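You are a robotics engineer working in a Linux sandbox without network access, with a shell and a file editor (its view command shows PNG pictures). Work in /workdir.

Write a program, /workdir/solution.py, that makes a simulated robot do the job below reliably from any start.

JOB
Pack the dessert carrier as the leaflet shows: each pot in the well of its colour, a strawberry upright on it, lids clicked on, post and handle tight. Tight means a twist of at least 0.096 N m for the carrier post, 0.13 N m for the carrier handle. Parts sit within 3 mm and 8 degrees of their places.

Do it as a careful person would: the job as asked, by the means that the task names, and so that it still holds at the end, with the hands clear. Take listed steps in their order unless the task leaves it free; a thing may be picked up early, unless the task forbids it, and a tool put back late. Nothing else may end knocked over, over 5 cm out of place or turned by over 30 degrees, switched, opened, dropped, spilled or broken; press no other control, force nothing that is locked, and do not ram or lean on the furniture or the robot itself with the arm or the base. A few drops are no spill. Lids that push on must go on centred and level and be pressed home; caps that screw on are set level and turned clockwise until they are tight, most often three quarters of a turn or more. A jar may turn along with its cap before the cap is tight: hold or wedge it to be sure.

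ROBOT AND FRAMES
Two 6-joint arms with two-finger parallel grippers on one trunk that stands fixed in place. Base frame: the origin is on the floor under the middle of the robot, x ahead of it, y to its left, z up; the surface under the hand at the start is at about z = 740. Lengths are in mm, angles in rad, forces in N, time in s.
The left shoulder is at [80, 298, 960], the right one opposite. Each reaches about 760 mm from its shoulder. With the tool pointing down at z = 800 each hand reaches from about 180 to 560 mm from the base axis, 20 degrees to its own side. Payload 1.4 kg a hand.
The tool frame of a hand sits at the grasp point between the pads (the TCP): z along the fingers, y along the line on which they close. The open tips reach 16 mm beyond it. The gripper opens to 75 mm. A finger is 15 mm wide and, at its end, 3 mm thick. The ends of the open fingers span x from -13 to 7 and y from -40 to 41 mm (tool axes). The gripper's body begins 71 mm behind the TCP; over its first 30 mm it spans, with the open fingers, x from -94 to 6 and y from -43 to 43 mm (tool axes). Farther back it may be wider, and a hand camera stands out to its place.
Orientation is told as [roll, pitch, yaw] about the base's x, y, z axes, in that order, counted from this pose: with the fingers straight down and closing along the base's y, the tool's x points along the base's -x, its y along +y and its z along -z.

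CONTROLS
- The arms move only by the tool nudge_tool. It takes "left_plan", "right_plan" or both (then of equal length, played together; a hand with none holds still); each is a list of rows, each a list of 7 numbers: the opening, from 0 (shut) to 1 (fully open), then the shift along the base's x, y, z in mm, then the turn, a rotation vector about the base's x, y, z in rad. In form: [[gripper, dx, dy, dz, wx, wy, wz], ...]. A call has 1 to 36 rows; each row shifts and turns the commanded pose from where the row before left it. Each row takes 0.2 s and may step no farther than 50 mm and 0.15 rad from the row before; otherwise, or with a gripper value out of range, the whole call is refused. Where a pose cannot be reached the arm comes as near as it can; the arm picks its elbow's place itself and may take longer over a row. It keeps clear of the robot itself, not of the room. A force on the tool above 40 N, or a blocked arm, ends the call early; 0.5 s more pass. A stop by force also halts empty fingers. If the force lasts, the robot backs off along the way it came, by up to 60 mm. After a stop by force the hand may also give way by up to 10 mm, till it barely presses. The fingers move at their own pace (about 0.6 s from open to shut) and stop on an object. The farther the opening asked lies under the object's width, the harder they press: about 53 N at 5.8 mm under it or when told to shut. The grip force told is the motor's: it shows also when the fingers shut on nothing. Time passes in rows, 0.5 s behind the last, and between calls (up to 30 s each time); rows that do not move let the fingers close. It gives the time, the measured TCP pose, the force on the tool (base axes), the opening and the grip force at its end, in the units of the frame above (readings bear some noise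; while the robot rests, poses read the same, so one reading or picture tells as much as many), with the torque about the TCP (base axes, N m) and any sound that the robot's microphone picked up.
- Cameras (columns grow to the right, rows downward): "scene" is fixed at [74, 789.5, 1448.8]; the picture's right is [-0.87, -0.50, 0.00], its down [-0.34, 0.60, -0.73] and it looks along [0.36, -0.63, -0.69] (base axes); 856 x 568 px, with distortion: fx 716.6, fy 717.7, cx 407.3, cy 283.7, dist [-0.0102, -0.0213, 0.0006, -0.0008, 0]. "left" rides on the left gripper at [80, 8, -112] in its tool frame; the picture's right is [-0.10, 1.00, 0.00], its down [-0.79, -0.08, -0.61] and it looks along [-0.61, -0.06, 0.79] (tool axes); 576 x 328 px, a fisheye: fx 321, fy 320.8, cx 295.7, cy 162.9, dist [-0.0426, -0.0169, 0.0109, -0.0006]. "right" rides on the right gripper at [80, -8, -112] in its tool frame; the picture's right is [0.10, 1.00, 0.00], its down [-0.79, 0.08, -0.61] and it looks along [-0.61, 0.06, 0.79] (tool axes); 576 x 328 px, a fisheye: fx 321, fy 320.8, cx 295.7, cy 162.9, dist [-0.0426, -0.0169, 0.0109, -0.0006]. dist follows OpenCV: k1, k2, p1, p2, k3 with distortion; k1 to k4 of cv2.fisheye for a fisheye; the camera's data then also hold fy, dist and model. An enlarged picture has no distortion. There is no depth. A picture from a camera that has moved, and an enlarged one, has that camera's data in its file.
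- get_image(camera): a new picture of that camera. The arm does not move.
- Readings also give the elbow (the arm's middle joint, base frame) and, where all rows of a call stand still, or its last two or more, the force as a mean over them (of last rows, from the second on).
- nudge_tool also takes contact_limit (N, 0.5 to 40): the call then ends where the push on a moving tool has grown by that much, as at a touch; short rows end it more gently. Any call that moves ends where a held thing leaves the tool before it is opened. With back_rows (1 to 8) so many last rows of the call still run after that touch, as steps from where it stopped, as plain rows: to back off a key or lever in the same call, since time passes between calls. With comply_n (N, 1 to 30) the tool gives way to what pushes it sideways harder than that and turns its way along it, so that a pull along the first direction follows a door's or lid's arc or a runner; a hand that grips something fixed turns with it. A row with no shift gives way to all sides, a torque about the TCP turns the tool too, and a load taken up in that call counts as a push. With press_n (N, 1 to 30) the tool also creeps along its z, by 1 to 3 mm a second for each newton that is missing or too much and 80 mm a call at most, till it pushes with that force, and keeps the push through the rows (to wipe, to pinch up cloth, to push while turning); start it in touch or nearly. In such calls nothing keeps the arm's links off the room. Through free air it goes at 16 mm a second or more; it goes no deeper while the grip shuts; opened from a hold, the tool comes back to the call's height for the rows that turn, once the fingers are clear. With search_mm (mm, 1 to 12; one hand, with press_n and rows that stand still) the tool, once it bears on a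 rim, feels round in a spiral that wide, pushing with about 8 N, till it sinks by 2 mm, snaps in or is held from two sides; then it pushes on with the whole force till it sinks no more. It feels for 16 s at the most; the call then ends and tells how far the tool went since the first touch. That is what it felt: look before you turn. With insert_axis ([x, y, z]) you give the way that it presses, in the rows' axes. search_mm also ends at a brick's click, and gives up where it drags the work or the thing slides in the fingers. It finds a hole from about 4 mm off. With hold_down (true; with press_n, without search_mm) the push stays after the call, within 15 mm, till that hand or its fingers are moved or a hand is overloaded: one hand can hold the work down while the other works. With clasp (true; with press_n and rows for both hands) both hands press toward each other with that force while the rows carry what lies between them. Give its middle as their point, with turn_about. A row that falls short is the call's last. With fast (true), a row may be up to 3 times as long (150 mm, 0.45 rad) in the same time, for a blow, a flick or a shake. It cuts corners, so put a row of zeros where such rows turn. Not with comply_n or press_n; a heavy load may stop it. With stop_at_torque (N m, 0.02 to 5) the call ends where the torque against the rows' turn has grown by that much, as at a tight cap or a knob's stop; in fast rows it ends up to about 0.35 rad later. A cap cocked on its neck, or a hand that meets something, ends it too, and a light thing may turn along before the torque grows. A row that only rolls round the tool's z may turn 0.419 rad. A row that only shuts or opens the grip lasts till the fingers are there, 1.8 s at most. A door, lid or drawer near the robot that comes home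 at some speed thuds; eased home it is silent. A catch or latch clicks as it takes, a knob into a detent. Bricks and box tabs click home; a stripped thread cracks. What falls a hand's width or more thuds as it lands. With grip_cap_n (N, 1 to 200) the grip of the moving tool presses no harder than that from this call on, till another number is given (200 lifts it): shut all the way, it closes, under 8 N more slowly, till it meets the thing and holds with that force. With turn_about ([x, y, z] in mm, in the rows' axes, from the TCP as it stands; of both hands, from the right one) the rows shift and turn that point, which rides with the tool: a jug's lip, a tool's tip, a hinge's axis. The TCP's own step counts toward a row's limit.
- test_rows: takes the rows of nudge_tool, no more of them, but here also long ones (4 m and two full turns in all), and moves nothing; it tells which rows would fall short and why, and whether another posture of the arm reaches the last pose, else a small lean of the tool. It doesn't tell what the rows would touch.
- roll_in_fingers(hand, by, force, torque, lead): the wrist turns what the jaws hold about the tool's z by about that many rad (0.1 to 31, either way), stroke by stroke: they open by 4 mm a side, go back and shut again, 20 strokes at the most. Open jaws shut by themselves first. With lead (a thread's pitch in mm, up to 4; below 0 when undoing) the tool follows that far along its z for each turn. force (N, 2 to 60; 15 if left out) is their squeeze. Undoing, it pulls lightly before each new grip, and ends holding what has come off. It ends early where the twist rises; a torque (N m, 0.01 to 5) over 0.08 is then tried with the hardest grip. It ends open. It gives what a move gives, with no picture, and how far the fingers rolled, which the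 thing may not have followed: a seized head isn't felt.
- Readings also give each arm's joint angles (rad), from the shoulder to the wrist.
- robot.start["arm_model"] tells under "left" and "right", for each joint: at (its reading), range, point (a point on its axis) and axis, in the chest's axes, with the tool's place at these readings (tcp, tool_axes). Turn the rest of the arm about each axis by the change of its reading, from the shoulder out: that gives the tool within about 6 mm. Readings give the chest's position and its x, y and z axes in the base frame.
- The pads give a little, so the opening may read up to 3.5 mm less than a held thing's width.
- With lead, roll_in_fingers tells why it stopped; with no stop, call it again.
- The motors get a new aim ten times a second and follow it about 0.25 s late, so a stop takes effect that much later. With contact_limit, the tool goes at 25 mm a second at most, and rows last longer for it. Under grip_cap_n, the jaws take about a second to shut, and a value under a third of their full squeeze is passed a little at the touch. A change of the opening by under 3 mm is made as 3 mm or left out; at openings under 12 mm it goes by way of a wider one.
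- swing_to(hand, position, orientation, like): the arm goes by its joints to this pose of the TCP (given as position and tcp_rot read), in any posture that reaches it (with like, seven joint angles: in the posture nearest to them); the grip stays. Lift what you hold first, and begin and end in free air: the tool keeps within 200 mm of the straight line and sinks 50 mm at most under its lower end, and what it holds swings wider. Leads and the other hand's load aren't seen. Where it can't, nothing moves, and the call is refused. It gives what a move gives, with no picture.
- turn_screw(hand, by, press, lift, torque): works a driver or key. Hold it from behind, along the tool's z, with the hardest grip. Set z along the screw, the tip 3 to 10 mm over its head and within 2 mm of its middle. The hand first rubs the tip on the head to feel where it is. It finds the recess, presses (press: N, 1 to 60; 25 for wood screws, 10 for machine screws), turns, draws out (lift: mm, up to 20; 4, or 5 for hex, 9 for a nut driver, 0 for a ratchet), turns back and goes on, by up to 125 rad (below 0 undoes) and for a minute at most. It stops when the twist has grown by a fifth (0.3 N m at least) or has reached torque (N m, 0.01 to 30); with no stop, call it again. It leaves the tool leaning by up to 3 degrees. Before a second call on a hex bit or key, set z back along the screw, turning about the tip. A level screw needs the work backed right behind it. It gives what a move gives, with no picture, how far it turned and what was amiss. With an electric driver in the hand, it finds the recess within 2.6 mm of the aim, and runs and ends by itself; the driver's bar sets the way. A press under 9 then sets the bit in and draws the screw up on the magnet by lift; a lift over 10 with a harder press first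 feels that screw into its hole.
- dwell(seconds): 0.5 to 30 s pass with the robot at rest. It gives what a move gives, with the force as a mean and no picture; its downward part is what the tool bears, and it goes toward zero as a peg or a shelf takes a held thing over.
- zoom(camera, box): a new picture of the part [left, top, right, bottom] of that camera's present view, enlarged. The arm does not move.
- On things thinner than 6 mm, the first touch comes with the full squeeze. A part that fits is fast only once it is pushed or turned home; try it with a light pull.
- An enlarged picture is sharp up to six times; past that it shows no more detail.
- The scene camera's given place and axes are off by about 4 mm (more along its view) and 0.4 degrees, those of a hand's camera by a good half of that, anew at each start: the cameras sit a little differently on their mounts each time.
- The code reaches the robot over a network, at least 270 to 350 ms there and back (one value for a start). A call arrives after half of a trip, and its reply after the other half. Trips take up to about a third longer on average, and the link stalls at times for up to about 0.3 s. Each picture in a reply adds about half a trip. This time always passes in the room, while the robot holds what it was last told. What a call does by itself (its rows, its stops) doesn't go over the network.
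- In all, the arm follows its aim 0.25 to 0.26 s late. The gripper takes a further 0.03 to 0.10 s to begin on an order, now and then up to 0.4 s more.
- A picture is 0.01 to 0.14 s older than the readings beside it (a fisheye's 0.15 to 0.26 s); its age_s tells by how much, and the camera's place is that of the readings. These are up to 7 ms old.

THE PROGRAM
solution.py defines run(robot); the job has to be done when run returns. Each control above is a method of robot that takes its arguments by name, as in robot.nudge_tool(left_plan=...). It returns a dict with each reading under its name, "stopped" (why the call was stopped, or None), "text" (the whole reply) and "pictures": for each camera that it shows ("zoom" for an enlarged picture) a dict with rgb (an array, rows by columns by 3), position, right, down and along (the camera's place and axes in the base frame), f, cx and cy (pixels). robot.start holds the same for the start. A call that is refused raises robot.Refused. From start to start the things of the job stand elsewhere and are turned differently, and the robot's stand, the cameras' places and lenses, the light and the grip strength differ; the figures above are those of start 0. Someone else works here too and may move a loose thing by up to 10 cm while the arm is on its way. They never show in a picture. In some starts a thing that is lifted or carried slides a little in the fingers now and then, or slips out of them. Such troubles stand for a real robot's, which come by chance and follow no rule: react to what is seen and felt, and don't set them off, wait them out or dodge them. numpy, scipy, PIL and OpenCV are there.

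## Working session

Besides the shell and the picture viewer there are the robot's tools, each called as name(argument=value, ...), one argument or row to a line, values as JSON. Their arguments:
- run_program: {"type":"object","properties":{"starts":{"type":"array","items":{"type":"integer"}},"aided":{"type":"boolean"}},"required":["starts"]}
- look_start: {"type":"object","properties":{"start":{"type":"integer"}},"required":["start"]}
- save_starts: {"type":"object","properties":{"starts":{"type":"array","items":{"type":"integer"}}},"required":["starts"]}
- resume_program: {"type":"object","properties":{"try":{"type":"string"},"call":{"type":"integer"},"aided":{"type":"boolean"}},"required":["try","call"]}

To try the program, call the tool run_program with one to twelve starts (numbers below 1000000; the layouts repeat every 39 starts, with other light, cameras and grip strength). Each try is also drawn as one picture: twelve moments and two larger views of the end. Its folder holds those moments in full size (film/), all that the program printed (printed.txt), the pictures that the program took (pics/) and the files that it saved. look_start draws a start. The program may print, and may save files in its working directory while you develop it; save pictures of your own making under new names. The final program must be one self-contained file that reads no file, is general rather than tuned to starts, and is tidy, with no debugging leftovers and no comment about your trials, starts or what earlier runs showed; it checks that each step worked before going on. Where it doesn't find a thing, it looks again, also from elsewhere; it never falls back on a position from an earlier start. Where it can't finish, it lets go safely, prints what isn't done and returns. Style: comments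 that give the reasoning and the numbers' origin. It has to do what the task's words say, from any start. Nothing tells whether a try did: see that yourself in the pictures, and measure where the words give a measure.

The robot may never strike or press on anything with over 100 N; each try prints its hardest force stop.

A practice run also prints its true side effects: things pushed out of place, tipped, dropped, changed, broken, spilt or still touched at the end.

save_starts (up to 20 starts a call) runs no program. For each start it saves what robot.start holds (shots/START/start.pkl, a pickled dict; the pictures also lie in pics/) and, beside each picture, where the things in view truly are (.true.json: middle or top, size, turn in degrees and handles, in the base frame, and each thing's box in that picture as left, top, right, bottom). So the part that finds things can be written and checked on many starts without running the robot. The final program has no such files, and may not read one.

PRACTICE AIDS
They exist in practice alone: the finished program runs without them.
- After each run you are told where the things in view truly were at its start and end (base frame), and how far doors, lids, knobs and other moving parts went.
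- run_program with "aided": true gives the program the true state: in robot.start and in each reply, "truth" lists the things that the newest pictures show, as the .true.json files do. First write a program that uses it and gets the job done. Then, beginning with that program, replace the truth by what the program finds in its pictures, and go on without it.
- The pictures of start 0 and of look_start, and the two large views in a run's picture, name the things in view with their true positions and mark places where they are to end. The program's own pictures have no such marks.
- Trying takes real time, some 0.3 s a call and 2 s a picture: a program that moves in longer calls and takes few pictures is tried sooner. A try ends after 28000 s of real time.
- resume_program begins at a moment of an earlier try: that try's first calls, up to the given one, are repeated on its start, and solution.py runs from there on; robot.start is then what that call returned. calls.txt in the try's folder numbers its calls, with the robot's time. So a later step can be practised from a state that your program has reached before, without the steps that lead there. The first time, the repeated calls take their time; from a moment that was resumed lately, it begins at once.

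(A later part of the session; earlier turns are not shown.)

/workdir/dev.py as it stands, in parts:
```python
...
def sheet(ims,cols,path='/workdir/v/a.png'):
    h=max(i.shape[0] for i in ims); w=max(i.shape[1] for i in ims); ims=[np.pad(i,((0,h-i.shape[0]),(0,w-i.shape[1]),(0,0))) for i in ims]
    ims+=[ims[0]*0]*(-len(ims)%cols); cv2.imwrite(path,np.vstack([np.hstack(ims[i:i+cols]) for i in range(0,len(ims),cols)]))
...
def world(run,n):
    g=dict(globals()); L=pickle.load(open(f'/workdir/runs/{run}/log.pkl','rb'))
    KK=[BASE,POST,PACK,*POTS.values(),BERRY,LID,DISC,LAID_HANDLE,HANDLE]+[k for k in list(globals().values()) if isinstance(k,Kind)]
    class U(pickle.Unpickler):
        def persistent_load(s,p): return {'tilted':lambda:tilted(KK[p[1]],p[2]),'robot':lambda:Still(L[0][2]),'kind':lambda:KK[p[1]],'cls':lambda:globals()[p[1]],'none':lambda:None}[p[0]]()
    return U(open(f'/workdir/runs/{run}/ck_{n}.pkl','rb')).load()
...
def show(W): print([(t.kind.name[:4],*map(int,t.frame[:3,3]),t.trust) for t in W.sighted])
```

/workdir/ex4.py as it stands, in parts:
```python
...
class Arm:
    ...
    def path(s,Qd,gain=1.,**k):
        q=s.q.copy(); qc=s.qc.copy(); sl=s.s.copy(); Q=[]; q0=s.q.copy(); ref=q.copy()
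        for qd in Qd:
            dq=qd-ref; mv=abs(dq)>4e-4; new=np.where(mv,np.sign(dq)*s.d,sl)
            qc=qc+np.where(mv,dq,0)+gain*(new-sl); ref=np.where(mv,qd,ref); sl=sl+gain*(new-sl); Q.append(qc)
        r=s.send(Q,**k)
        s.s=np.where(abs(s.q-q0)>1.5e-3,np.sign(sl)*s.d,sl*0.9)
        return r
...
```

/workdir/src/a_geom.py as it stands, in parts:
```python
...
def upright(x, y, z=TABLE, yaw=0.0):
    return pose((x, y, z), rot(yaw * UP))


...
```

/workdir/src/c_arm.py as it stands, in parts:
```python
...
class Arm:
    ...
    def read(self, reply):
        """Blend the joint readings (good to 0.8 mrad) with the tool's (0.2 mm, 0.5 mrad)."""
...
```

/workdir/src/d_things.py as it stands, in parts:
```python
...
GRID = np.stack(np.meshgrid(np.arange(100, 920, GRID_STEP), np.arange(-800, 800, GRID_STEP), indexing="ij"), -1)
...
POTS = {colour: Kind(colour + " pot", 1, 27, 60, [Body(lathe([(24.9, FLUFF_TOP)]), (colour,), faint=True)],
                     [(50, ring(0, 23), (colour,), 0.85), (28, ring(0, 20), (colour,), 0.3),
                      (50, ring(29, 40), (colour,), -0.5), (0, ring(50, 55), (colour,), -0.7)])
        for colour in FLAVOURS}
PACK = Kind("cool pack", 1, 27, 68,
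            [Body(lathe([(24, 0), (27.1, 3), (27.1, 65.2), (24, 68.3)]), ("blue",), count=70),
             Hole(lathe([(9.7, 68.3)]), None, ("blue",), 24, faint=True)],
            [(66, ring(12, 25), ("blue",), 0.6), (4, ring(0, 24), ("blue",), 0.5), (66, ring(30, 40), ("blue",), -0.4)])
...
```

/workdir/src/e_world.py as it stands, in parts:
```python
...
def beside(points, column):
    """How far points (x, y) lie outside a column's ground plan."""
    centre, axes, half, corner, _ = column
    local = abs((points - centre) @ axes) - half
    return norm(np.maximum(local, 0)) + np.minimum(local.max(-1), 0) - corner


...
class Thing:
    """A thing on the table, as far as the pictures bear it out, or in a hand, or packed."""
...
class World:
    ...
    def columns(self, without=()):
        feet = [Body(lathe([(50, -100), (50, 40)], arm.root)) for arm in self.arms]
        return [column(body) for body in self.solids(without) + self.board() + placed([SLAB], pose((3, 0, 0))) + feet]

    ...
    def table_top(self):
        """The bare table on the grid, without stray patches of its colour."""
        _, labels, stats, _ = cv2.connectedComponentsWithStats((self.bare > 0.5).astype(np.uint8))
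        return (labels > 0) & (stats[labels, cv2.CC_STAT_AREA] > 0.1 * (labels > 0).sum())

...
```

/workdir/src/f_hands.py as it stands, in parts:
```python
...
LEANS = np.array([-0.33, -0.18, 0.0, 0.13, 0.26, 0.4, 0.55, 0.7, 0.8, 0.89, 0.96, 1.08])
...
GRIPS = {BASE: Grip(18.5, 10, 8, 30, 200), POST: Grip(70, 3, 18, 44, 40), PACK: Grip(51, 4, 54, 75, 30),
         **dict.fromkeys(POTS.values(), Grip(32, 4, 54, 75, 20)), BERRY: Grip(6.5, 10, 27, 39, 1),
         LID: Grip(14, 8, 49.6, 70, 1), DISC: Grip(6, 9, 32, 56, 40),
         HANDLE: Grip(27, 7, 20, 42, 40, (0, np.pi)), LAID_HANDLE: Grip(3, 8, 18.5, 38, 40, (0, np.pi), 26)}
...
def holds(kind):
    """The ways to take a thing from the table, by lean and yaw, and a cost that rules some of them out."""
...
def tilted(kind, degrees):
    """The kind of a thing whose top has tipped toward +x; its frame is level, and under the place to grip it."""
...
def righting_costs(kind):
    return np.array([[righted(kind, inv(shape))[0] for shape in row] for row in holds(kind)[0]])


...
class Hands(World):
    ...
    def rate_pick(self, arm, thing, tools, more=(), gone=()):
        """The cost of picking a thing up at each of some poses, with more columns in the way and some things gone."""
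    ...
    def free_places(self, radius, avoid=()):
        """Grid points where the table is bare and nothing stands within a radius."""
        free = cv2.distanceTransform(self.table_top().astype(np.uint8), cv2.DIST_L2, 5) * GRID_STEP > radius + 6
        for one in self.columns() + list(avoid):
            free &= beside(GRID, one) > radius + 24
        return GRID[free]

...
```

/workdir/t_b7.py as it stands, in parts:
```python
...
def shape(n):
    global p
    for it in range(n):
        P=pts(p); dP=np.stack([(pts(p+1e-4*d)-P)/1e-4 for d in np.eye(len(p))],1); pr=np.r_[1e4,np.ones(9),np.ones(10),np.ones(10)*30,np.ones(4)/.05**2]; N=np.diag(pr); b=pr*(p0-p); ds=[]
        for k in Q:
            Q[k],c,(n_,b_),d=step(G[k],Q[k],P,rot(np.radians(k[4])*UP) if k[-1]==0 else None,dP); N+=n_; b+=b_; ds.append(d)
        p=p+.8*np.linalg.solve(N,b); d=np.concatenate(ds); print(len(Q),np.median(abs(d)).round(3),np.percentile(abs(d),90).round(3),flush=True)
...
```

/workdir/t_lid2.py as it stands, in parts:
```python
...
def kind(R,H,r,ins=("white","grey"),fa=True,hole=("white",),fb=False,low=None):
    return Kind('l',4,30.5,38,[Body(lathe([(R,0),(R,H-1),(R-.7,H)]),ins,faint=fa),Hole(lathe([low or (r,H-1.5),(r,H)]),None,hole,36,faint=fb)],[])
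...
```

```bash
cd /workdir && cat > t_g6.py <<'EOF'
exec(open('dev.py').read())
W=world('048_start319',[int(p.split('_')[-1][:-4]) for p in sorted(glob.glob('runs/048_start319/ck_*'),key=os.path.getmtime)][-1]); W.arms[0].partner,W.arms[1].partner=W.arms[::-1]
show(W)
k=tilted(PACK,90); print(GRIPS[k]); print(np.c_[LEANS,righting_costs(k)].T)
k2=tilted(POTS['pink'],90); print(righting_costs(k2).T)
W.sighted=[t for t in W.sighted if t.kind.upright is not PACK]
for at,yaw in (((417,301),np.arctan2(.62,.78)),((443,307),0)):
    t=Thing(k,upright(*at,yaw=yaw),3)
    for arm in W.arms: print(at,arm.name,W.rate_pick(arm,t,t.frame@holds(k)[0]).T)
print(len(W.free_places(k.radius)),k.radius)
im=np.zeros(GRID.shape[:2]+(3,),np.uint8); im[W.table_top()]=(120,80,0); im[W.scenery<4]=(0,0,255)
for p in W.free_places(k.radius): i,j=((p-GRID[0,0])/4).astype(int); im[i,j]=(0,255,0)
for c in W.columns(): im[beside(GRID,c)<0]=(200,200,200)
sheet([cv2.resize(im[::-1,::-1],None,fx=2,fy=2,interpolation=0)],1)
EOF
python3 t_g6.py
```

```text
[('yell', 560, 239, 740, 2.5), ('pink', 377, 231, 740, 2.5), ('purp', 528, 373, 739, 2.5), ('stra', 333, 534, 740, 2.5), ('stra', 579, 153, 740, 2.5), ('stra', 222, 370, 739, 2.5), ('brow', 421, 467, 740, 2.5), ('lid', 360, -113, 739, 2.5), ('lid', 265, -74, 739, 2.5), ('keep', 532, -178, 740, 2.5), ('stra', 286, 171, 740, 2.5), ('lid', 257, 63, 739, 2.5), ('lid', 360, -193, 740, 2.5), ('hand', 415, -431, 739, 2.5), ('cool', 441, 308, 740, 2.5)]
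Grip(low=np.float64(18.500000000000004), depth=8, width=54, opening=75, force=30, yaws=(0, 3.141592653589793), aside=0.0)
[[-0.33 -0.18  0.    0.13  0.26  0.4   0.55  0.7   0.8   0.89  0.96  1.08]
 [20.   20.   20.   20.   20.   20.   20.   20.   20.   20.   20.   25.  ]
 [20.   20.   20.   20.   20.   20.   20.    0.13  0.    0.    0.    0.  ]]
[[ 0.51 20.   20.   20.   20.   20.   20.   20.   20.   20.   20.   25.  ]
 [20.   20.   20.   20.   20.   20.   20.    0.13  0.13  0.    0.    0.  ]]
(417, 301) left [[  2.77   0.45   0.06   0.06   0.07   0.07   0.08   1.8    4.47 102.47 102.86 103.44]
 [100.   100.   100.   100.   100.   100.   100.   101.14 101.83 102.39 102.79 103.38]]
(417, 301) right [[100.   100.   100.   100.   100.   100.   100.   101.14 101.83 102.39 102.79 106.56]
 [100.   100.   100.   100.   100.   100.   100.   101.14 101.83 102.39 102.79 103.38]]
(443, 307) left [[100.     2.28   0.     0.     0.     0.     0.08   3.31 102.34 103.08 103.74 104.54]
 [100.   100.   100.   100.   100.   100.   100.   101.46 102.34 103.06 103.56 104.32]]
(443, 307) right [[100.   100.   100.   100.   100.   100.   100.   101.46 102.34 103.06 103.56 104.13]
 [100.   100.   100.   100.   100.   100.   100.   101.46 102.34 103.06 103.56 104.32]]
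14080 43.41658669218482
```

View /workdir/v/a.png

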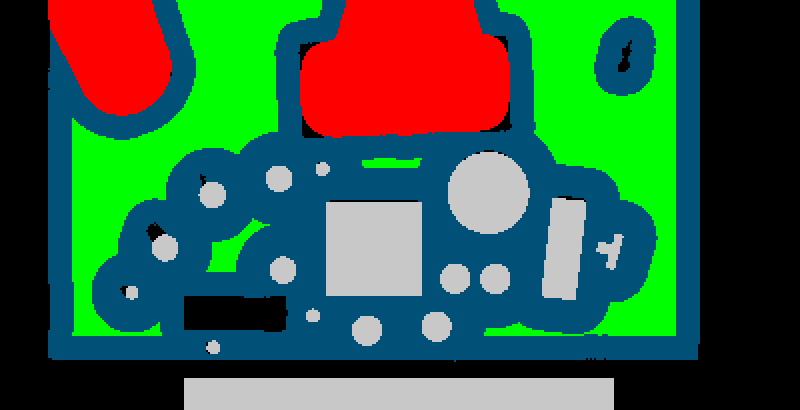

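```bash
cd /workdir && wc -l src/*.py && cat src/f_hands.py
```

```text
    86 src/a_geom.py
   288 src/b_vision.py
   409 src/c_arm.py
   221 src/d_things.py
   385 src/e_world.py
   680 src/f_hands.py
   347 src/g_job.py
    76 src/h_run.py
  2492 total
# ------------------------------------------------------------------ handling

LEANS = np.array([-0.33, -0.18, 0.0, 0.13, 0.26, 0.4, 0.55, 0.7, 0.8, 0.89, 0.96, 1.08])
LEAN_COSTS = 8 * (LEANS - 0.26) ** 2  # a slight lean gives the best view and the most room behind the fingers
YAWS = np.linspace(0, 2 * np.pi, 36, endpoint=False)


class Grip(NamedTuple):
    """How a kind of thing is held, in mm and N."""
    low: float      # the finger tips' height over its underside
    depth: float    # the tool's z at which its axis crosses the pads
    width: float
    opening: float  # of the fingers on their way to it
    force: float
    yaws: tuple = tuple(YAWS)
    aside: float = 0.0  # from its axis to the pads, away from the camera


GRIPS = {BASE: Grip(18.5, 10, 8, 30, 200), POST: Grip(70, 3, 18, 44, 40), PACK: Grip(51, 4, 54, 75, 30),
         **dict.fromkeys(POTS.values(), Grip(32, 4, 54, 75, 20)), BERRY: Grip(6.5, 10, 27, 39, 1),
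         LID: Grip(14, 8, 49.6, 70, 1), DISC: Grip(6, 9, 32, 56, 40),
         HANDLE: Grip(27, 7, 20, 42, 40, (0, np.pi)), LAID_HANDLE: Grip(3, 8, 18.5, 38, 40, (0, np.pi), 26)}
# A lying handle can also be moved, though not passed on, by its bar's other end or by its stem:
# (aside, yaw, and the least and greatest lean at which the fingers clear the rest of it).
SPARE_HOLDS = [(-29, 0, 0.4, 2), (-29, np.pi, 0.4, 2), (-25, np.pi / 2, 0.5, 2), (28, -np.pi / 2, -1, 0.85)]
# Under the lowest cap the fingers shut slowly enough not to dent fruit, and stop at anything from 0.5 to 5.5 N.
# Under 2 N a thing swivels between them, and over 4.6 N a lid is too oval for its pot.
SQUEEZES = {BERRY: (1.9, np.inf), LID: (1.9, 4.6)}
# Where to try next when a part does not go into its hole: each try covers about 1.3 mm round itself.
PECKS = [np.zeros(3)] + [radius * heading((k + radius / 4) * np.pi / 3) for radius in (2.0, 3.8) for k in range(6)]
HAND_LENGTH = WRIST + TCP_FROM_WRIST[2]
LOOK_BACK = 70.0  # from this far back along the fingers the camera sees all of a thing and what is round it
# Lookouts (azimuth, reach, lean, turn) that cover an arm's half of the table, and others for a second look.
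# The first shows the slab's corner, and the last what lies close to the slab.
LOOKOUTS = [(0.0, 190, 0, 1.3), (0.75, 200), (0.4, 330, 0.22), (-0.15, 340, 0.22), (-0.05, 190), (-0.75, 250), (-0.3, 210, 0, -1.1)]
OTHER_LOOKOUTS = [(0.3, 200, 0, -1.5), (1.2, 260), (0.9, 380, 0.2, -1.0), (0.1, 400, 0.2, 1.0),
                  (-0.2, 400, 0.2, -1.0), (-0.7, 400, 0.25), (-0.9, 330, 0.1, 1.2)]
BLOCKED = 100.0  # a cost that rules a pose out
TOUCH = 2.0  # N; enough to overcome the joints' uneven friction, and far under the 7 N that dents fruit


def grasp(grip, yaw, lean):
    """The tool's pose in the frame of an upright thing."""
    axes = hand_axes(yaw, lean)
    tips = finger(0, 1)[0] @ axes.T
    return pose(-axes @ [2.0, 0, grip.depth] * [1, 1, 0] + UP * (grip.low - tips[:, 2].min()) + grip.aside * heading(yaw), axes)


def grasps(grip, yaws):
    return np.array([[grasp(grip, yaw, lean) for yaw in yaws] for lean in LEANS])


def holds(kind):
    """The ways to take a thing from the table, by lean and yaw, and a cost that rules some of them out."""
    shapes = grasps(GRIPS[kind], GRIPS[kind].yaws)
    barred = np.zeros(shapes.shape[:2])
    for aside, yaw, least, most in SPARE_HOLDS * (kind is LAID_HANDLE):
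        shapes = np.hstack([shapes, grasps(GRIPS[kind]._replace(aside=aside), [yaw])])
        barred = np.c_[barred, BLOCKED * ((LEANS < least) | (LEANS > most))]
    return shapes, barred


@functools.cache
def tilted(kind, degrees):
    """The kind of a thing whose top has tipped toward +x; its frame is level, and under the place to grip it."""
    fall = FALLS[kind]
    lying = pose(axes=rot([0, np.radians(degrees), 0])) @ pose(-UP * fall.middle)
    points = np.vstack([body.points for body in placed(kind.bodies if kind is BERRY else kind.solids, lying)])
    middle, symmetric = -points[:, 2].min(), degrees == 180
    lying = shifted(lying, UP * middle)
    fallen = Kind(kind.name, 1, norm(points[:, :2]).max(), np.ptp(points[:, 2]), placed(fall.bodies, lying), [],
                  placed(kind.solids, lying), None if symmetric else 2 * np.pi, stacked=kind is POST)
    fallen.upright, fallen.lying, PROOF[fallen] = kind, lying, (0, 0.4, 14)
    if kind is BERRY:
        fallen.bodies, *fallen.looks = (placed(bodies, lying) for bodies in (kind.bodies, *kind.looks))
    GRIPS[fallen] = Grip(max(middle - 8.5, 2.5), 8, fall.width, min(fall.width + 16 + 5 * (fall.width > 50), OPEN), GRIPS[kind].force,
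                         tuple(YAWS) if symmetric else tuple(YAWS[::3]) if kind is BERRY else (0, np.pi))
    return fallen


def righted(kind, hold):
    """How nearly upright a fallen thing can be put down, turned about the jaws' line: a cost, its kind then and its hold."""
    fall, points = FALLS[kind.upright], hand_points(GRIPS[kind].width + 9)
    if not kind.period:
        hold = hold @ upright(0, 0, 0, yaw_of(inv(hold)))
    askew = abs(hold[1, 0])  # what lies askew between the jaws can only be taken to a better place
    goals = [((tilt / 14) ** 2, tilt) for tilt in range(0, fall.rights + 1, 5) if askew < 0.25]
    for cost, degrees in goals + [(20 + 4 * askew, fall.rests[0][0])]:
        goal = tilted(kind.upright, degrees)
        tool = goal.lying @ inv(kind.lying) @ inv(hold)
        if apply(tool, points)[:, 2].min() > 1.3 and -0.85 < np.arctan2(-tool[2, 0], -tool[2, 2]) < 1.1:
            return cost, goal, inv(tool)
    return 25, kind, hold


def righting_costs(kind):
    return np.array([[righted(kind, inv(shape))[0] for shape in row] for row in holds(kind)[0]])


def backed(tool, distance):
    return tool @ pose((0, 0, -distance))


def raised(tools, height):
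    return pose(UP * height) @ tools


def load_points(kind, hold):
    return apply(hold, np.vstack([body.points[::4] for body in kind.solids]))


class Hands(World):
    """Planning, and moving things from place to place."""

    def rate(self, arm, tools, opening, columns, way):
        """The cost of working at each of some poses; way(tools) lists the poses on the way there."""
        path = np.stack([tools, *way(tools)], -3)
        q = arm.solve(path)
        room = arm.room(q).min(-1)
        cost, fine = np.full(room.shape, BLOCKED), room > 0
        if fine.any():
            clear = self.clearance(arm, q[fine], hand_points(opening), columns).min(-1)
            cost[fine] = (np.where(clear > 2.5, (np.maximum(16 - clear, 0) / 7) ** 2, BLOCKED)
                          + (np.maximum(0.3 - room[fine], 0) / 0.25) ** 2 + 0.15 * q[fine][:, 0, ROLL] ** 2
                          + (np.maximum(0.9 - q[fine][:, 0, ELBOW], 0) / 0.1) ** 2)  # a stretched arm is hard to steer
        return cost

    def hovering(self, arm, tools):
        """Where to look from before a grasp: further back, leaning no more than 0.55, the camera in front of the slab."""
        excess = np.maximum(np.arcsin(-tools[..., 2, 0]) - 0.55, 0)
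        hover = backed(tools, LOOK_BACK + HAND_LENGTH)
        hover[..., :3, :3] = hover[..., :3, :3] @ turns(1, excess)
        hover = backed(hover, -HAND_LENGTH)
        hover[..., 2, 3] += HAND_LENGTH * excess
        cameras, grasped = (hover @ arm.mount)[..., :3, 3], tools[..., :3, 3]
        swing = turns(1, (np.maximum(SLAB_FRONT + 11 - cameras[..., 0], 0) / (cameras - grasped)[..., 2]).clip(0, 0.6))
        hover[..., :3, 3] -= grasped
        hover[..., :3, :] = swing @ hover[..., :3, :]
        hover[..., :3, 3] += grasped
        return hover

    def rate_pick(self, arm, thing, tools, more=(), gone=()):
        """The cost of picking a thing up at each of some poses, with more columns in the way and some things gone."""
        hover, columns = self.hovering(arm, tools), self.columns([thing, *self.stacked(thing.frame), *gone]) + list(more)
        costs = self.rate(arm, tools, GRIPS[thing.kind].opening, columns,
                          lambda t: [backed(t, 24), backed(t, 50), hover, raised(t, 35)])
        cameras = hover @ arm.mount
        _, down, along = np.einsum("...ji,...j->i...", cameras[..., :3, :3], thing.middle() - cameras[..., :3, 3])
        unseen = (down / along < -0.45) | (cameras[..., 0, 3] < SLAB_FRONT + 5)
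        for failed in self.failed:
            costs += 4 * (abs(tools - failed)[..., :3, :] < (0.3, 0.3, 0.3, 15)).all((-2, -1))
        return costs + 0.05 * abs(hover - backed(tools, LOOK_BACK))[..., 0, 3] + BLOCKED * unseen

    def rate_put(self, arm, kind, target, tools, entry):
        return self.rate(arm, tools, GRIPS[kind].width + 9, self.columns(self.stacked(target)),
                         lambda t: [backed(t, 25), backed(t, 50), raised(t, entry / 2), raised(t, entry + 14)])

    @staticmethod
    def bulk(arm):
        """Points on the hand and on what it holds."""
        points = hand_points(max(arm.opening, arm.width))
        return np.vstack([points, load_points(arm.held.kind, arm.held.hold)]) if arm.held else points

    def roomy(self, arm, tool, clear):
        q = arm.solve(tool)
        return arm.room(q) > 0 and self.clearance(arm, q, self.bulk(arm), self.columns([arm.held])) > clear

    def travel(self, arm, goal):
        """Go to a pose, rising on the way as far as it takes to stay clear of everything."""
        start, points, columns, best = arm.tool(), self.bulk(arm), self.columns([arm.held]), None
        # On a long way it keeps above all the loose parts, whether the map has them or not.
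        drop = -min((points @ end[2, :3]).min() for end in (start, goal))
        least = (TABLE + PACK.height + 20 + drop) * (norm(gap(goal, start)[:2]) > 60)
        for height in np.unique(np.maximum((0, 830, 865, 900, 940, 980, 1020), least)):
            up, over = arm.above(start, height), arm.above(goal, height)
            legs = [arm.line(start, up), arm.sweep(arm.solve(up), arm.solve(over)), arm.line(over, goal)]
            clear = self.clearance(arm, np.vstack(legs), points, columns)
            gone = np.r_[0, np.cumsum(norm(np.diff(arm.tool(np.vstack(legs))[:, :3, 3], axis=0)))]
            # Close quarters at either end can't be helped; away from the ends the hand needs 26 mm.
            short = (np.minimum(26, np.minimum(clear[0] + 0.12 * gone, clear[-1] + 0.12 * (gone[-1] - gone))) - clear).max()
            if best is None or short < best[0] - 1:
                best = short, legs
            if short < 3:
                break
        say("travel", arm.name, height, round(best[0], 1), goal[:3, 3])  # DEV
        arm.parked = False
        gently = arm.held and arm.held.kind.upright in SQUEEZES  # what is so lightly held must not be flung about
        if not arm.glide(*best[1], speed=24 if gently else 46):
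            raise Trouble(f"the {arm.name} arm did not get to its goal")

    def lookout(self, arm, azimuth, reach, lean=0.0, turn=0.0):
        """A pose high over the table; azimuth and turn count outward from straight ahead."""
        return pose(arm.root * [1, 1, 0] + reach * heading(-arm.side * azimuth) + 1020 * UP,
                    hand_axes(-arm.side * (azimuth + turn), lean))

    def park(self, *arms):
        for arm in arms:
            if not arm.parked:
                self.travel(arm, self.lookout(arm, 0.5, 220))
                arm.parked = True

    def use(self, arm):
        self.park(arm.partner)

    # -- finding things

    def scan(self, arm, places):
        self.use(arm)
        views = []
        for place in places:
            self.travel(arm, self.lookout(arm, *place))
            views.append(arm.look())
        return views

    def survey(self):
        """Look the table over, calibrate cameras and arms on the base, and map the things."""
        for arm in self.arms:
            arm.opening = OPEN
        views = []
        for arm in self.arms:
            views += self.scan(arm, LOOKOUTS)
            arm.calibrate_mount(views[-len(LOOKOUTS):][2:5])
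        self.calibrate_on(views)
        for arm in self.arms:
            if not self.base:
                views += self.scan(arm, OTHER_LOOKOUTS)
                self.calibrate_on(views[-len(OTHER_LOOKOUTS):])
        if not self.base:
            raise Trouble("the carrier base is not to be seen")
        for arm in self.arms:
            self.use(arm)
            for turn, height, lean in ((-1.1, 1050, 0.3), (0, 1020, 0.25), (1.1, 1050, 0.3), (0, 1080, 0.0)):
                goal = self.eyeing(arm, self.base.frame[:3, 3], turn, height, lean)
                if goal is not None:
                    self.travel(arm, goal)
                    views.append(arm.look())
                    self.calibrate_on(views[-1:])
        for view in views[0], views[len(LOOKOUTS)]:
            self.sight_slab(view)
        self.base.frame = calibrate(self.arms, self.base.frame)
        for view in views:
            view.frame = view.arm.tool(view.q) @ view.arm.mount
            self.note_bare(view)
        for view in views:
            keep("survey", view)  # DEV
            self.observe(view)
        self.map_scenery()
        say("world", [(t.kind.name[:4], *map(int, t.frame[:3, 3]), t.trust) for t in self.sighted], self.base.frame[:2, 3])  # DEV

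    @staticmethod
    def sight_slab(view):
        """The base alone leaves the map up to 2 cm adrift; the slab's corners, whose places are known, anchor it."""
        view.frame = view.arm.tool(view.q) @ view.arm.mount
        corner = pose((SLAB_FRONT, -view.arm.side * SLAB_END, 830))
        fit = Fit(lambda x: [(view, inv(view.frame) @ nudged(corner, x) @ inv(corner), [SLAB], [])],
                  [20, 20, 10, 0.02, 0.02, 0.03], (24, 12, 6, 3, 2))
        say("slab", round(fit.support, 2), fit.count, fit.x * DEG)  # DEV
        if fit.count > 50:
            note_sighting(view, nudged(corner, fit.x), fit.cover, corner)

    def eyeing(self, arm, point, turn, height, lean):
        """A pose with the camera at a height and a point in clear view; None if there is none within reach."""
        azimuth = np.arctan2(*(point - arm.root)[1::-1])
        for more in np.arange(0, 0.8, 0.1):
            axes = hand_axes(azimuth + turn * (1 - more), lean + more)
            ray = axes @ [-0.35, 0, 1]  # passes between the picture's edge and the finger tips
            tool = pose(point + ray * (height - point[2]) / ray[2] - axes @ arm.mount[:3, 3], axes)
            if self.roomy(arm, tool, 25) and tool[2, 3] > 880:
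                return tool
        return None

    def calibrate_on(self, views):
        """Find the base in some views, by its colours or where it is thought to be, and refit the arms to it."""
        for view in views:
            guesses = [frame for _, frame in BASE.spot(view, 0.4)] + ([self.base.frame] if self.base else [])
< truncated lines 286-418 >
...     """Take hold of a thing at the tool pose `shape` in its frame; False if it is not where it was thought."""
        self.use(arm)
        arm.opening, planned = GRIPS[thing.kind].opening, thing.frame
        self.travel(arm, self.hovering(arm, planned @ shape))
        view = arm.look()
        keep("hover " + thing.kind.name, view, thing.frame)  # DEV
        if thing in self.sighted:
            self.observe(view)
            if thing.view is not view:
                fit = self.sight(view, thing, (6, 1.5, 0.005, 0.1))
                say("unspotted", round(fit.support, 2), fit.count)  # DEV
                if not proven(thing.kind, fit, 0.8):  # less proof is needed where it was seen before
                    self.forget(thing)
                    return False
                thing.latest = fit.frame
            thing.frame = thing.latest
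        else:
            self.sight_base(view, None if thing.kind is HANDLE else thing)  # over the disc there is little else to go by
        say("hover", thing.kind.name, gap(thing.frame, planned) * DEG)  # DEV
        way = arm.solve(np.array([backed(thing.frame @ shape, back) for back in (0, 24, 50)]))
        if (norm(gap(thing.frame, planned)[:2]) > 12 or norm(gap(thing.frame, planned)[3:]) > 0.25
                or self.clearance(arm, way, self.bulk(arm), self.columns([thing, *self.stacked(thing.frame)])).min() < 0):
            return False
        if not self.reach_for(arm, thing, shape, (3, 0.6 if thing in self.packed and thing.kind is BERRY else 2, 0.005, 0.03)):
            self.failed.append(thing.frame @ shape)
            self.move(arm, self.hovering(arm, thing.frame @ shape), 20)
            return False
        if thing in self.sighted:
            self.note_lifted(thing)
            self.forget(thing)
        thing.inspected = False
        return True

    def reach_for(self, arm, thing, shape, spread, screens=()):
        """Close in on a thing, look again from just in front of it, and shut the fingers."""
        self.move(arm, backed(thing.frame @ shape, 24), 20)
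        view, grip = arm.look(), GRIPS[thing.kind]
        fit = self.sight(view, thing, spread, screens)
        keep("near " + thing.kind.name, view, fit.frame, fit.seen)  # DEV
        say("near", round(fit.support, 2), fit.count, fit.x * DEG)  # DEV
        eye, rim = view.frame[:3, 3], apply(thing.frame, lathe([(thing.kind.radius, 0)]))
        hidden = eye[0] < SLAB_FRONT and SLAB.covers(eye, rim).any()
        if fit.support > 0.35 and not hidden:
            thing.frame = fit.frame
        elif not hidden and (eye - thing.middle())[2] > 0.35 * norm(eye - thing.middle()):  # a grazing view proves nothing
            return False
        if grip.opening - grip.width < 18:
            arm.settle(backed(thing.frame @ shape, 18), within=1.5, tilt=0.03, height=4)
        self.move(arm, thing.frame @ shape, 12)
        miss = arm.settle(thing.frame @ shape, within=1.5, tilt=0.03, height=1.2)
        say("miss", miss * DEG) if norm(miss[:3]) > 3 else 0  # DEV
        if norm(miss[:3]) > 0.2 * thing.kind.height:
            return False
        arm.rest()
        self.pinch(arm, thing.kind)
        thing.hold = inv(arm.tool()) @ thing.frame
        off = apply(thing.hold, UP * (grip.low + 5))[1]
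        say("grip", thing.kind.name, arm.width, arm.squeeze, round(off, 1), miss * DEG)  # DEV
        if not -7 < arm.width - grip.width < 4:
            arm.grip(grip.opening)
            return False
        thing.hold[1, 3] -= off  # the pads have centred it
        arm.held = thing
        return True

    @staticmethod
    def pinch(arm, kind):
        """Shut the fingers on a thing; where they stop depends on where they set out, so a poor squeeze is tried anew."""
        grip, (least, most) = GRIPS[kind], SQUEEZES.get(kind.upright, (0, np.inf))
        arm.grip(0, grip.force)
        for wider in (9.0, 9.9, 10.8, 9.45):
            say("pinch", arm.width, arm.squeeze) if kind.upright in SQUEEZES else 0  # DEV
            if least <= arm.squeeze <= most or arm.width < grip.width - 7:
                break
            arm.grip(grip.width + wider)
            arm.grip(0, grip.force)

    def move(self, arm, goal, speed):
        if not arm.glide(arm.line(arm.tool(), goal), speed=speed):
            raise Trouble(f"the {arm.name} arm did not get to its goal")

    def lift(self, arm, height=35):
        self.move(arm, raised(arm.tool(), height), 12)
        self.check_hold(arm)

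    @staticmethod
    def still_holds(arm):
        if arm.squeeze < 0.6:  # under the lowest cap the fingers don't close any further by themselves
            arm.grip(0, 3)
        return arm.width > GRIPS[arm.held.kind].width - 7

    def check_hold(self, arm):
        if not self.still_holds(arm):
            raise Trouble(f"the {arm.held.kind.name} slipped out")

    @staticmethod
    def put_poses(thing, target, yaws=YAWS):
        return np.array([target @ upright(0, 0, 0, yaw) @ inv(thing.hold) for yaw in yaws])

    @staticmethod
    def height_over(arm, target):
        return (arm.tool() @ arm.held.hold)[2, 3] - target[2, 3]

    def lower(self, arm, target, entry=0.0, within=2.0):
        """Set the held thing down at a pose; `entry` mm above it, it has to find a hole to within so many mm."""
        thing, place = arm.held, target[:3, 3]
        for tried, offset in enumerate(PECKS):
            if not tried or self.sight_held(arm.look()) > 2:
                self.move(arm, raised(target @ inv(thing.hold), entry + 6), 14)
            point = thing.hold[:3, 3]
            arm.aim(point, place + offset + UP * entry, within)
            if not arm.dip(point, place[2] + max(entry - 6, -0.5), TOUCH):
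                raise Trouble(f"the {thing.kind.name} met something on its way down")
            say("dip", offset[:2], gap(arm.tool() @ arm.held.hold, target) * DEG, arm.force)  # DEV
            # Hanging on the rim it reads up to 2.5 mm lower than it is, as the fingers and the links give.
            if not entry or self.height_over(arm, target) < entry - 3.8:
                break
            arm.dip(point, place[2] + entry + 6)
        else:
            raise Trouble(f"the {thing.kind.name} does not go into its place")
        if entry > 6:
            heights = np.linspace(self.height_over(arm, target), -0.5, int(entry / 6) + 3)[1:]
            path = np.array([arm.sunk(point, place + UP * height) for height in heights])
            if not arm.follow(path, False, arm.push(path[-1], TOUCH, point)):
                raise Trouble(f"the {thing.kind.name} met something on its way down")
            say("lower", gap(arm.tool() @ arm.held.hold, target) * DEG, arm.force)  # DEV
        self.check_hold(arm)

    def let_go(self, arm, back=50):
        thing, arm.held = arm.held, None
        thing.frame = arm.tool() @ thing.hold
        arm.rest()
        if thing.kind is LID and arm.squeeze > 10:  # let go all at once, a lid that has clicked on jolts its pot
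            arm.grip(0, 1)
            arm.grip(arm.width + 4)
        arm.grip(33 if thing.kind is BERRY else min(GRIPS[thing.kind].width + 11.5, OPEN))  # any wider, the fingers would jam in a pot
        arm.glide(arm.line(arm.tool(), backed(arm.tool(), back)), speed=16)
        return thing

    def free_places(self, radius, avoid=()):
        """Grid points where the table is bare and nothing stands within a radius."""
        free = cv2.distanceTransform(self.table_top().astype(np.uint8), cv2.DIST_L2, 5) * GRID_STEP > radius + 6
        for one in self.columns() + list(avoid):
            free &= beside(GRID, one) > radius + 24
        return GRID[free]

    def free_place(self, arm, towards, avoid):
        """The best pose on the table for the held thing: easy for this arm to put it in, and for another to take it from."""
        thing = arm.held
        places = self.free_places(thing.kind.radius, avoid)
        own, other = (norm(places - one.root[:2]) for one in (arm, towards))
        costs = (abs(other - 380) + 2 * np.maximum(own - 480, 0) + 0.2 * norm(places - arm.tool()[:2, 3])) / 100
        shapes, best = grasps(GRIPS[thing.kind], GRIPS[thing.kind].yaws[::1 + 2 * (not thing.kind.period)]), (BLOCKED, None)
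        uses = LEAN_COSTS[:, None] / 4
        if thing.kind.lying[2, 2] < 0.5 and thing.kind.period:  # it is yet to be stood up
            uses = uses + righting_costs(thing.kind)
        # Where the hand reaches lower than the thing, that has to drop the last few mm.
        level = TABLE + max(1.5 - apply(inv(thing.hold), hand_points(GRIPS[thing.kind].width + 9))[:, 2].min(), 0)
        for tried in range(60):
            if not len(places) or best[0] < costs.min() + 1.5 + 0.2 * tried:
                break
            target = upright(*places[costs.argmin()], level)
            rates = self.rate_put(arm, thing.kind, target, self.put_poses(thing, target), 10)
            for k in np.argsort(rates)[:9 if thing.kind.period else 1]:
                frame = target @ upright(0, 0, 0, YAWS[k])
                if costs.min() + rates[k] < best[0]:
                    again = (self.rate_pick(towards, thing, frame @ shapes, avoid) + uses).min()
                    best = min(best, (costs.min() + rates[k] + again, frame), key=lambda one: one[0])
            far = norm(places - target[:2, 3]) > 35
            places, costs = places[far], costs[far]
        say("place", thing.kind.name, round(best[0], 1), tried, best[1] is not None and best[1][:2, 3])  # DEV
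        if best[1] is None:
            raise Trouble(f"there is no room to put the {thing.kind.name} down")
        return best[1]

    def put_down(self, arm, towards=None, avoid=()):
        """Set the held thing on a free part of the table, within easy reach of an arm."""
        self.use(arm)
        thing, frame = arm.held, self.free_place(arm, towards or arm, avoid)
        self.travel(arm, raised(frame @ inv(thing.hold), 22))
        self.check_hold(arm)
        self.sight_held(arm.look())
        self.lower(arm, frame)
        self.let_go(arm)
        thing.frame, thing.trust, thing.doubt = upright(*thing.frame[:2, 3], yaw=yaw_of(thing.frame)), 2.5, 3
        self.sighted.append(thing)

    def empty_hands(self, but=None):
        """Put down what the hands hold, except a thing of one kind; gives the arm that holds that."""
        for arm in self.arms:
            if arm.held and arm.held.kind is not but:
                self.put_down(arm)
        return next((arm for arm in self.arms if arm.held), None)

    def choose(self, costs, shapes, thing):
        """The arm and the grasp that cost least; costs go by arm, lean and yaw."""
        k, lean, yaw = np.unravel_index(costs.argmin(), costs.shape)
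        say("plan", thing.kind.name, thing.frame[:3, 3], round(costs.min(), 1), k, LEANS[lean], yaw)  # DEV
        if costs.min() >= BLOCKED:
            raise OutOfReach(f"the {thing.kind.name} is out of reach")
        return self.arms[k], shapes[lean, yaw]

    def fetch(self, kind, uses=0.0, chosen=None):
        """Pick up a thing of a kind, or the chosen one; uses[arm, lean, yaw] is the cost of the work that it is wanted for.

        What can't be picked up in a way that does for the work is first put down in a better place.
        """
        self.empty_hands()
        shapes, barred = holds(kind)
        direct = uses + np.array([LEAN_COSTS[:, None] + barred for _ in self.arms])
        staged = direct.min() + 4 + LEAN_COSTS[:, None] / 8 + barred
        for _ in range(12):
            things = [one for one in self.sighted + self.packed if one is chosen] if chosen else self.search(kind)
            if not things:
                break
            picks = np.array([[self.rate_pick(arm, one, one.frame @ self.over_rim(one, shapes)) for arm in self.arms] for one in things])
            best = (picks + np.minimum(direct, staged)).min((1, 2, 3)).argmin()
            thing, pick = things[best], picks[best]
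            if kind is BERRY and not (chosen or thing.inspected):  # from any one side, a tipped berry may pass for upright
                self.recover(thing)
            elif (pick + barred).min() >= BLOCKED and not chosen:
                self.make_room(thing)
            else:
                at_once = (pick + direct).min() <= (pick + staged).min()
                arm, shape = self.choose(pick + (direct if at_once else staged), self.over_rim(thing, shapes), thing)
                if self.take(arm, thing, shape):
                    self.packed = [one for one in self.packed if one is not thing]
                    self.lift(arm)
                    if at_once:
                        return arm
                    self.put_down(arm, self.arms[direct.min((1, 2)).argmin()])
                elif kind in FALLS and thing not in self.sighted + self.packed:
                    self.recover(thing)
        raise Trouble(f"the {kind.name} could not be picked up")

    def over_rim(self, thing, shapes):
        """The grasps for a thing; round a berry on a pot, the open fingers have to stay above the rim."""
        return raised(shapes, 3.0 * bool(thing.kind.upright is BERRY and self.stacked(thing.frame)))

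    def recover(self, thing):
        """See how a thing lies, and if it has fallen, stand it up: in stages, where the hand can't turn it so far at once."""
        kind = thing.kind.upright
        for _ in range(6):
            if not self.inspect(thing) or thing.kind is kind:
                return
            shapes = self.over_rim(thing, holds(thing.kind)[0])
            picks = np.array([self.rate_pick(arm, thing, thing.frame @ shapes) for arm in self.arms])
            if picks.min() >= BLOCKED:
                self.make_room(thing)
                continue
            arm, shape = self.choose(picks + LEAN_COSTS[:, None] / 4 + righting_costs(thing.kind), shapes, thing)
            if self.take(arm, thing, shape):
                self.lift(arm, 50)
                self.sight_held(arm.look())
                cost, thing.kind, thing.hold = righted(thing.kind, thing.hold)
                say("righted", cost, thing.kind.lying[:3, 2])  # DEV
                self.put_down(arm)
                if cost < 20:
                    thing.kind = kind
                    return
        raise Trouble(f"the fallen {kind.name} could not be stood up")

    def light_things(self):
        return self.loose(PACK, *POTS.values(), BERRY, LID)

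    def make_room(self, thing):
        """Set the nearest neighbour of a thing aside; if there is none, the sighting itself is likely false."""
        apart = {one: norm((one.frame - thing.frame)[:2, 3]) for one in self.light_things() if one.kind is not thing.kind}
        other = min(apart, key=apart.get, default=None)
        if other is None or apart[other] > 150:
            self.dismiss(thing)
        else:
            self.put_down(self.fetch(other.kind, chosen=other), avoid=[column(Body(lathe([(130, 0)], thing.frame[:3, 3])))])
```

```bash
cd /workdir && sed -n 284,420p src/f_hands.py
```

```text
        if self.base:
            self.base.frame = calibrate(self.arms, self.base.frame)

    def look_for(self, kinds, number):
        """Until so many things of some kinds are known, look round, then for fallen ones, and then from elsewhere."""
        def missing():
            return len(self.loose(*kinds)) < number

        for places in (LOOKOUTS, OTHER_LOOKOUTS):
            views = []
            for arm, place in itertools.product(sorted(self.arms, key=lambda one: one.parked), places):
                if missing():
                    views += self.scan(arm, [place])
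                    self.observe(views[-1])
            if missing() and kinds[0] in FALLS:
                for point in self.strays(kinds[0], views):
                    if missing():
                        self.recover(Thing(kinds[0], pose(point - UP * kinds[0].height / 2), 0))

    def search(self, *kinds):
        """The things of some kinds on the table; there has to be one."""
        self.look_for(kinds, 1)
        if not self.loose(*kinds):
            raise Trouble(f"no {kinds[0].name} is to be seen")
        return self.loose(*kinds)

    def take_stock(self):
        """Look for all that the map lacks, since it may be in the way."""
        for kind in KINDS:
            self.look_for([kind], self.wanted(kind))

    def inspect(self, thing):
        """Look at a thing from three sides, and map it however it lies; False if it is not about."""
        kind, point = thing.kind.upright, thing.middle()
        self.empty_hands()
        self.sighted = [one for one in self.sighted
                        if one.kind.upright is not kind or norm((one.middle() - point)[:2]) > FALLS[kind].patch + 12]
        goals = {}
        for arm in sorted(self.arms, key=lambda one: norm((point - one.root)[:2])):
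            arm.opening = OPEN
            goals[arm] = [goal for turn in (-1.2, 0, 1.2) if (goal := self.eyeing(arm, point, turn, 1010, 0.3)) is not None]
        arm, views = max(goals, key=lambda one: min(len(goals[one]), 2)), []
        self.use(arm)
        for goal in goals[arm]:
            self.travel(arm, goal)
            views.append(arm.look())
            keep("inspect " + kind.name, views[-1], point)  # DEV
        for place in self.strays(kind, views, norm(GRID - point[:2]) < 115)[:2] if len(views) > 1 else []:
            found = self.fit_any_way(kind, views, place)
            if found:
                thing.kind, thing.frame, thing.doubt, thing.trust, thing.inspected = *found, 3, 2.5, True
                self.sighted.append(thing)
                return True
        self.dismiss(thing)
        return False

    def fit_base(self, view, unsure=None):
        """Fit the base, with all that is surely packed on it, to a view."""
        parts, to_camera, guess = [], inv(view.frame), self.base.frame
        for thing in [self.base] + [thing for thing in self.packed if thing is not unsure and thing.kind is not BERRY]:
            # Whatever stands on the base and overlaps it in the picture is in front of it.
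            point = thing.middle() if thing is not self.base else 2 * guess[:3, 3] - view.frame[:3, 3]
            screens = self.screens(view, point, 1.5 * thing.kind.radius, [thing, self.base])
            parts.append((inv(guess) @ thing.frame, thing.kind.bodies, placed(screens, inv(thing.frame)) + thing.kind.own_screens))
        fit = Fit(lambda x: [(view, to_camera @ nudged(guess, x) @ seat, *rest) for seat, *rest in parts],
                  [4, 4, 3, 0.008, 0.008, 0.03])
        fit.frame, fit.good = nudged(guess, fit.x), fit.support > 0.4 and fit.count >= 30
        say("base", round(fit.support, 2), fit.count, fit.x * DEG, np.sqrt(np.diag(fit.cover)) * DEG)  # DEV
        keep("base", view, fit.frame, [(t.kind.name, t.seat) for t in self.packed], view.arm.held and (view.arm.held.kind.name, view.arm.held.hold), fit.seen)  # DEV
        return fit

    def sight_base(self, view, unsure=None):
        """The base's pose as this very view has it, so that the arm's errors cancel in what is aimed at it."""
        fit = self.fit_base(view, unsure)
        if not fit.good:
            raise Trouble("the carrier base is not where it was")
        self.base.latest = fit.frame
        self.move_base(upright(*fit.frame[:2, 3], yaw=yaw_of(fit.frame)))
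        self.note_wells(view, fit.frame)
        return fit.frame

    def resurvey(self):
        """Look the table over anew; the base too may have been moved."""
        views = [view for arm in self.arms for view in self.scan(arm, LOOKOUTS)]
        before, fits, self.blanks = self.base.frame, [], []
        disc = next((thing for thing in self.packed if thing.kind is DISC), None)
        for view in views:
            guesses = [before] + [frame for _, frame in BASE.spot(view, 0.3)[:1]]
            if disc:  # it hides the base's rings, but tells where its middle is
                guesses += [upright(*frame[:2, 3], yaw=yaw_of(before) + turn) for turn in np.arange(-0.6, 0.7, 0.3)
                            for _, frame in DISC.spot(view, PROOF[DISC][0], level=disc.seat[2, 3])[:1]]
            for frame in guesses:
                self.move_base(aligned(frame, before, BASE.period))
                fits.append(self.fit_base(view))
        best = max(fits, key=lambda fit: fit.good * fit.count * fit.support)
        self.move_base(upright(*best.frame[:2, 3], yaw=yaw_of(best.frame)) if best.good else before)
        for view in views:
            self.observe(view)
        self.take_stock()

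    @staticmethod
    def sight_held(view):
        """Measure how the thing sits in the hand: the pads centre it, but it may slide down or tip between them.

        Gives how far, in mm, its underside has moved from where it was thought to be.
        """
        thing, to_camera, fits = view.arm.held, inv(view.arm.mount), []
        down = -view.arm.tool(view.q)[2, :3] * [1, 0, 1]
        looks, screens = ([HELD_LOOKS[thing.kind]], []) if thing.kind in HELD_LOOKS else (thing.kind.looks, thing.kind.own_screens)
        for slide, tip, bodies in itertools.product((0, 4, 8, 13), (0, -0.14, 0.14), looks):
            guess = nudged(pose(), np.r_[slide * down, 0, tip, 0]) @ thing.hold
            fit = Fit(lambda x: [(view, to_camera @ nudged(pose(), x) @ guess, bodies, screens)], [2, 0.6, 2, 0.01, 0.04, 0.01])
            fit.frame, fit.score = nudged(pose(), fit.x) @ guess, fit.score - 5 * bool(slide or tip)
            fits.append(fit)
        fit, before = best_fit(fits), thing.hold
        say("held", thing.kind.name, round(fit.support, 2), fit.count, gap(fit.frame, before) * DEG, fits.index(fit) // len(thing.kind.looks))  # DEV
        keep("held " + thing.kind.name, view, fit.frame, fit.seen, before)  # DEV
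        if fit.support > 0.4:
            thing.hold = fit.frame
        return norm(gap(thing.hold, before)[:3])

    # -- taking and putting

    def take(self, arm, thing, shape):
        """Take hold of a thing at the tool pose `shape` in its frame; False if it is not where it was thought."""
        self.use(arm)
        arm.opening, planned = GRIPS[thing.kind].opening, thing.frame
        self.travel(arm, self.hovering(arm, planned @ shape))
        view = arm.look()
        keep("hover " + thing.kind.name, view, thing.frame)  # DEV
        if thing in self.sighted:
            self.observe(view)
            if thing.view is not view:
                fit = self.sight(view, thing, (6, 1.5, 0.005, 0.1))
                say("unspotted", round(fit.support, 2), fit.count)  # DEV
                if not proven(thing.kind, fit, 0.8):  # less proof is needed where it was seen before
                    self.forget(thing)
```

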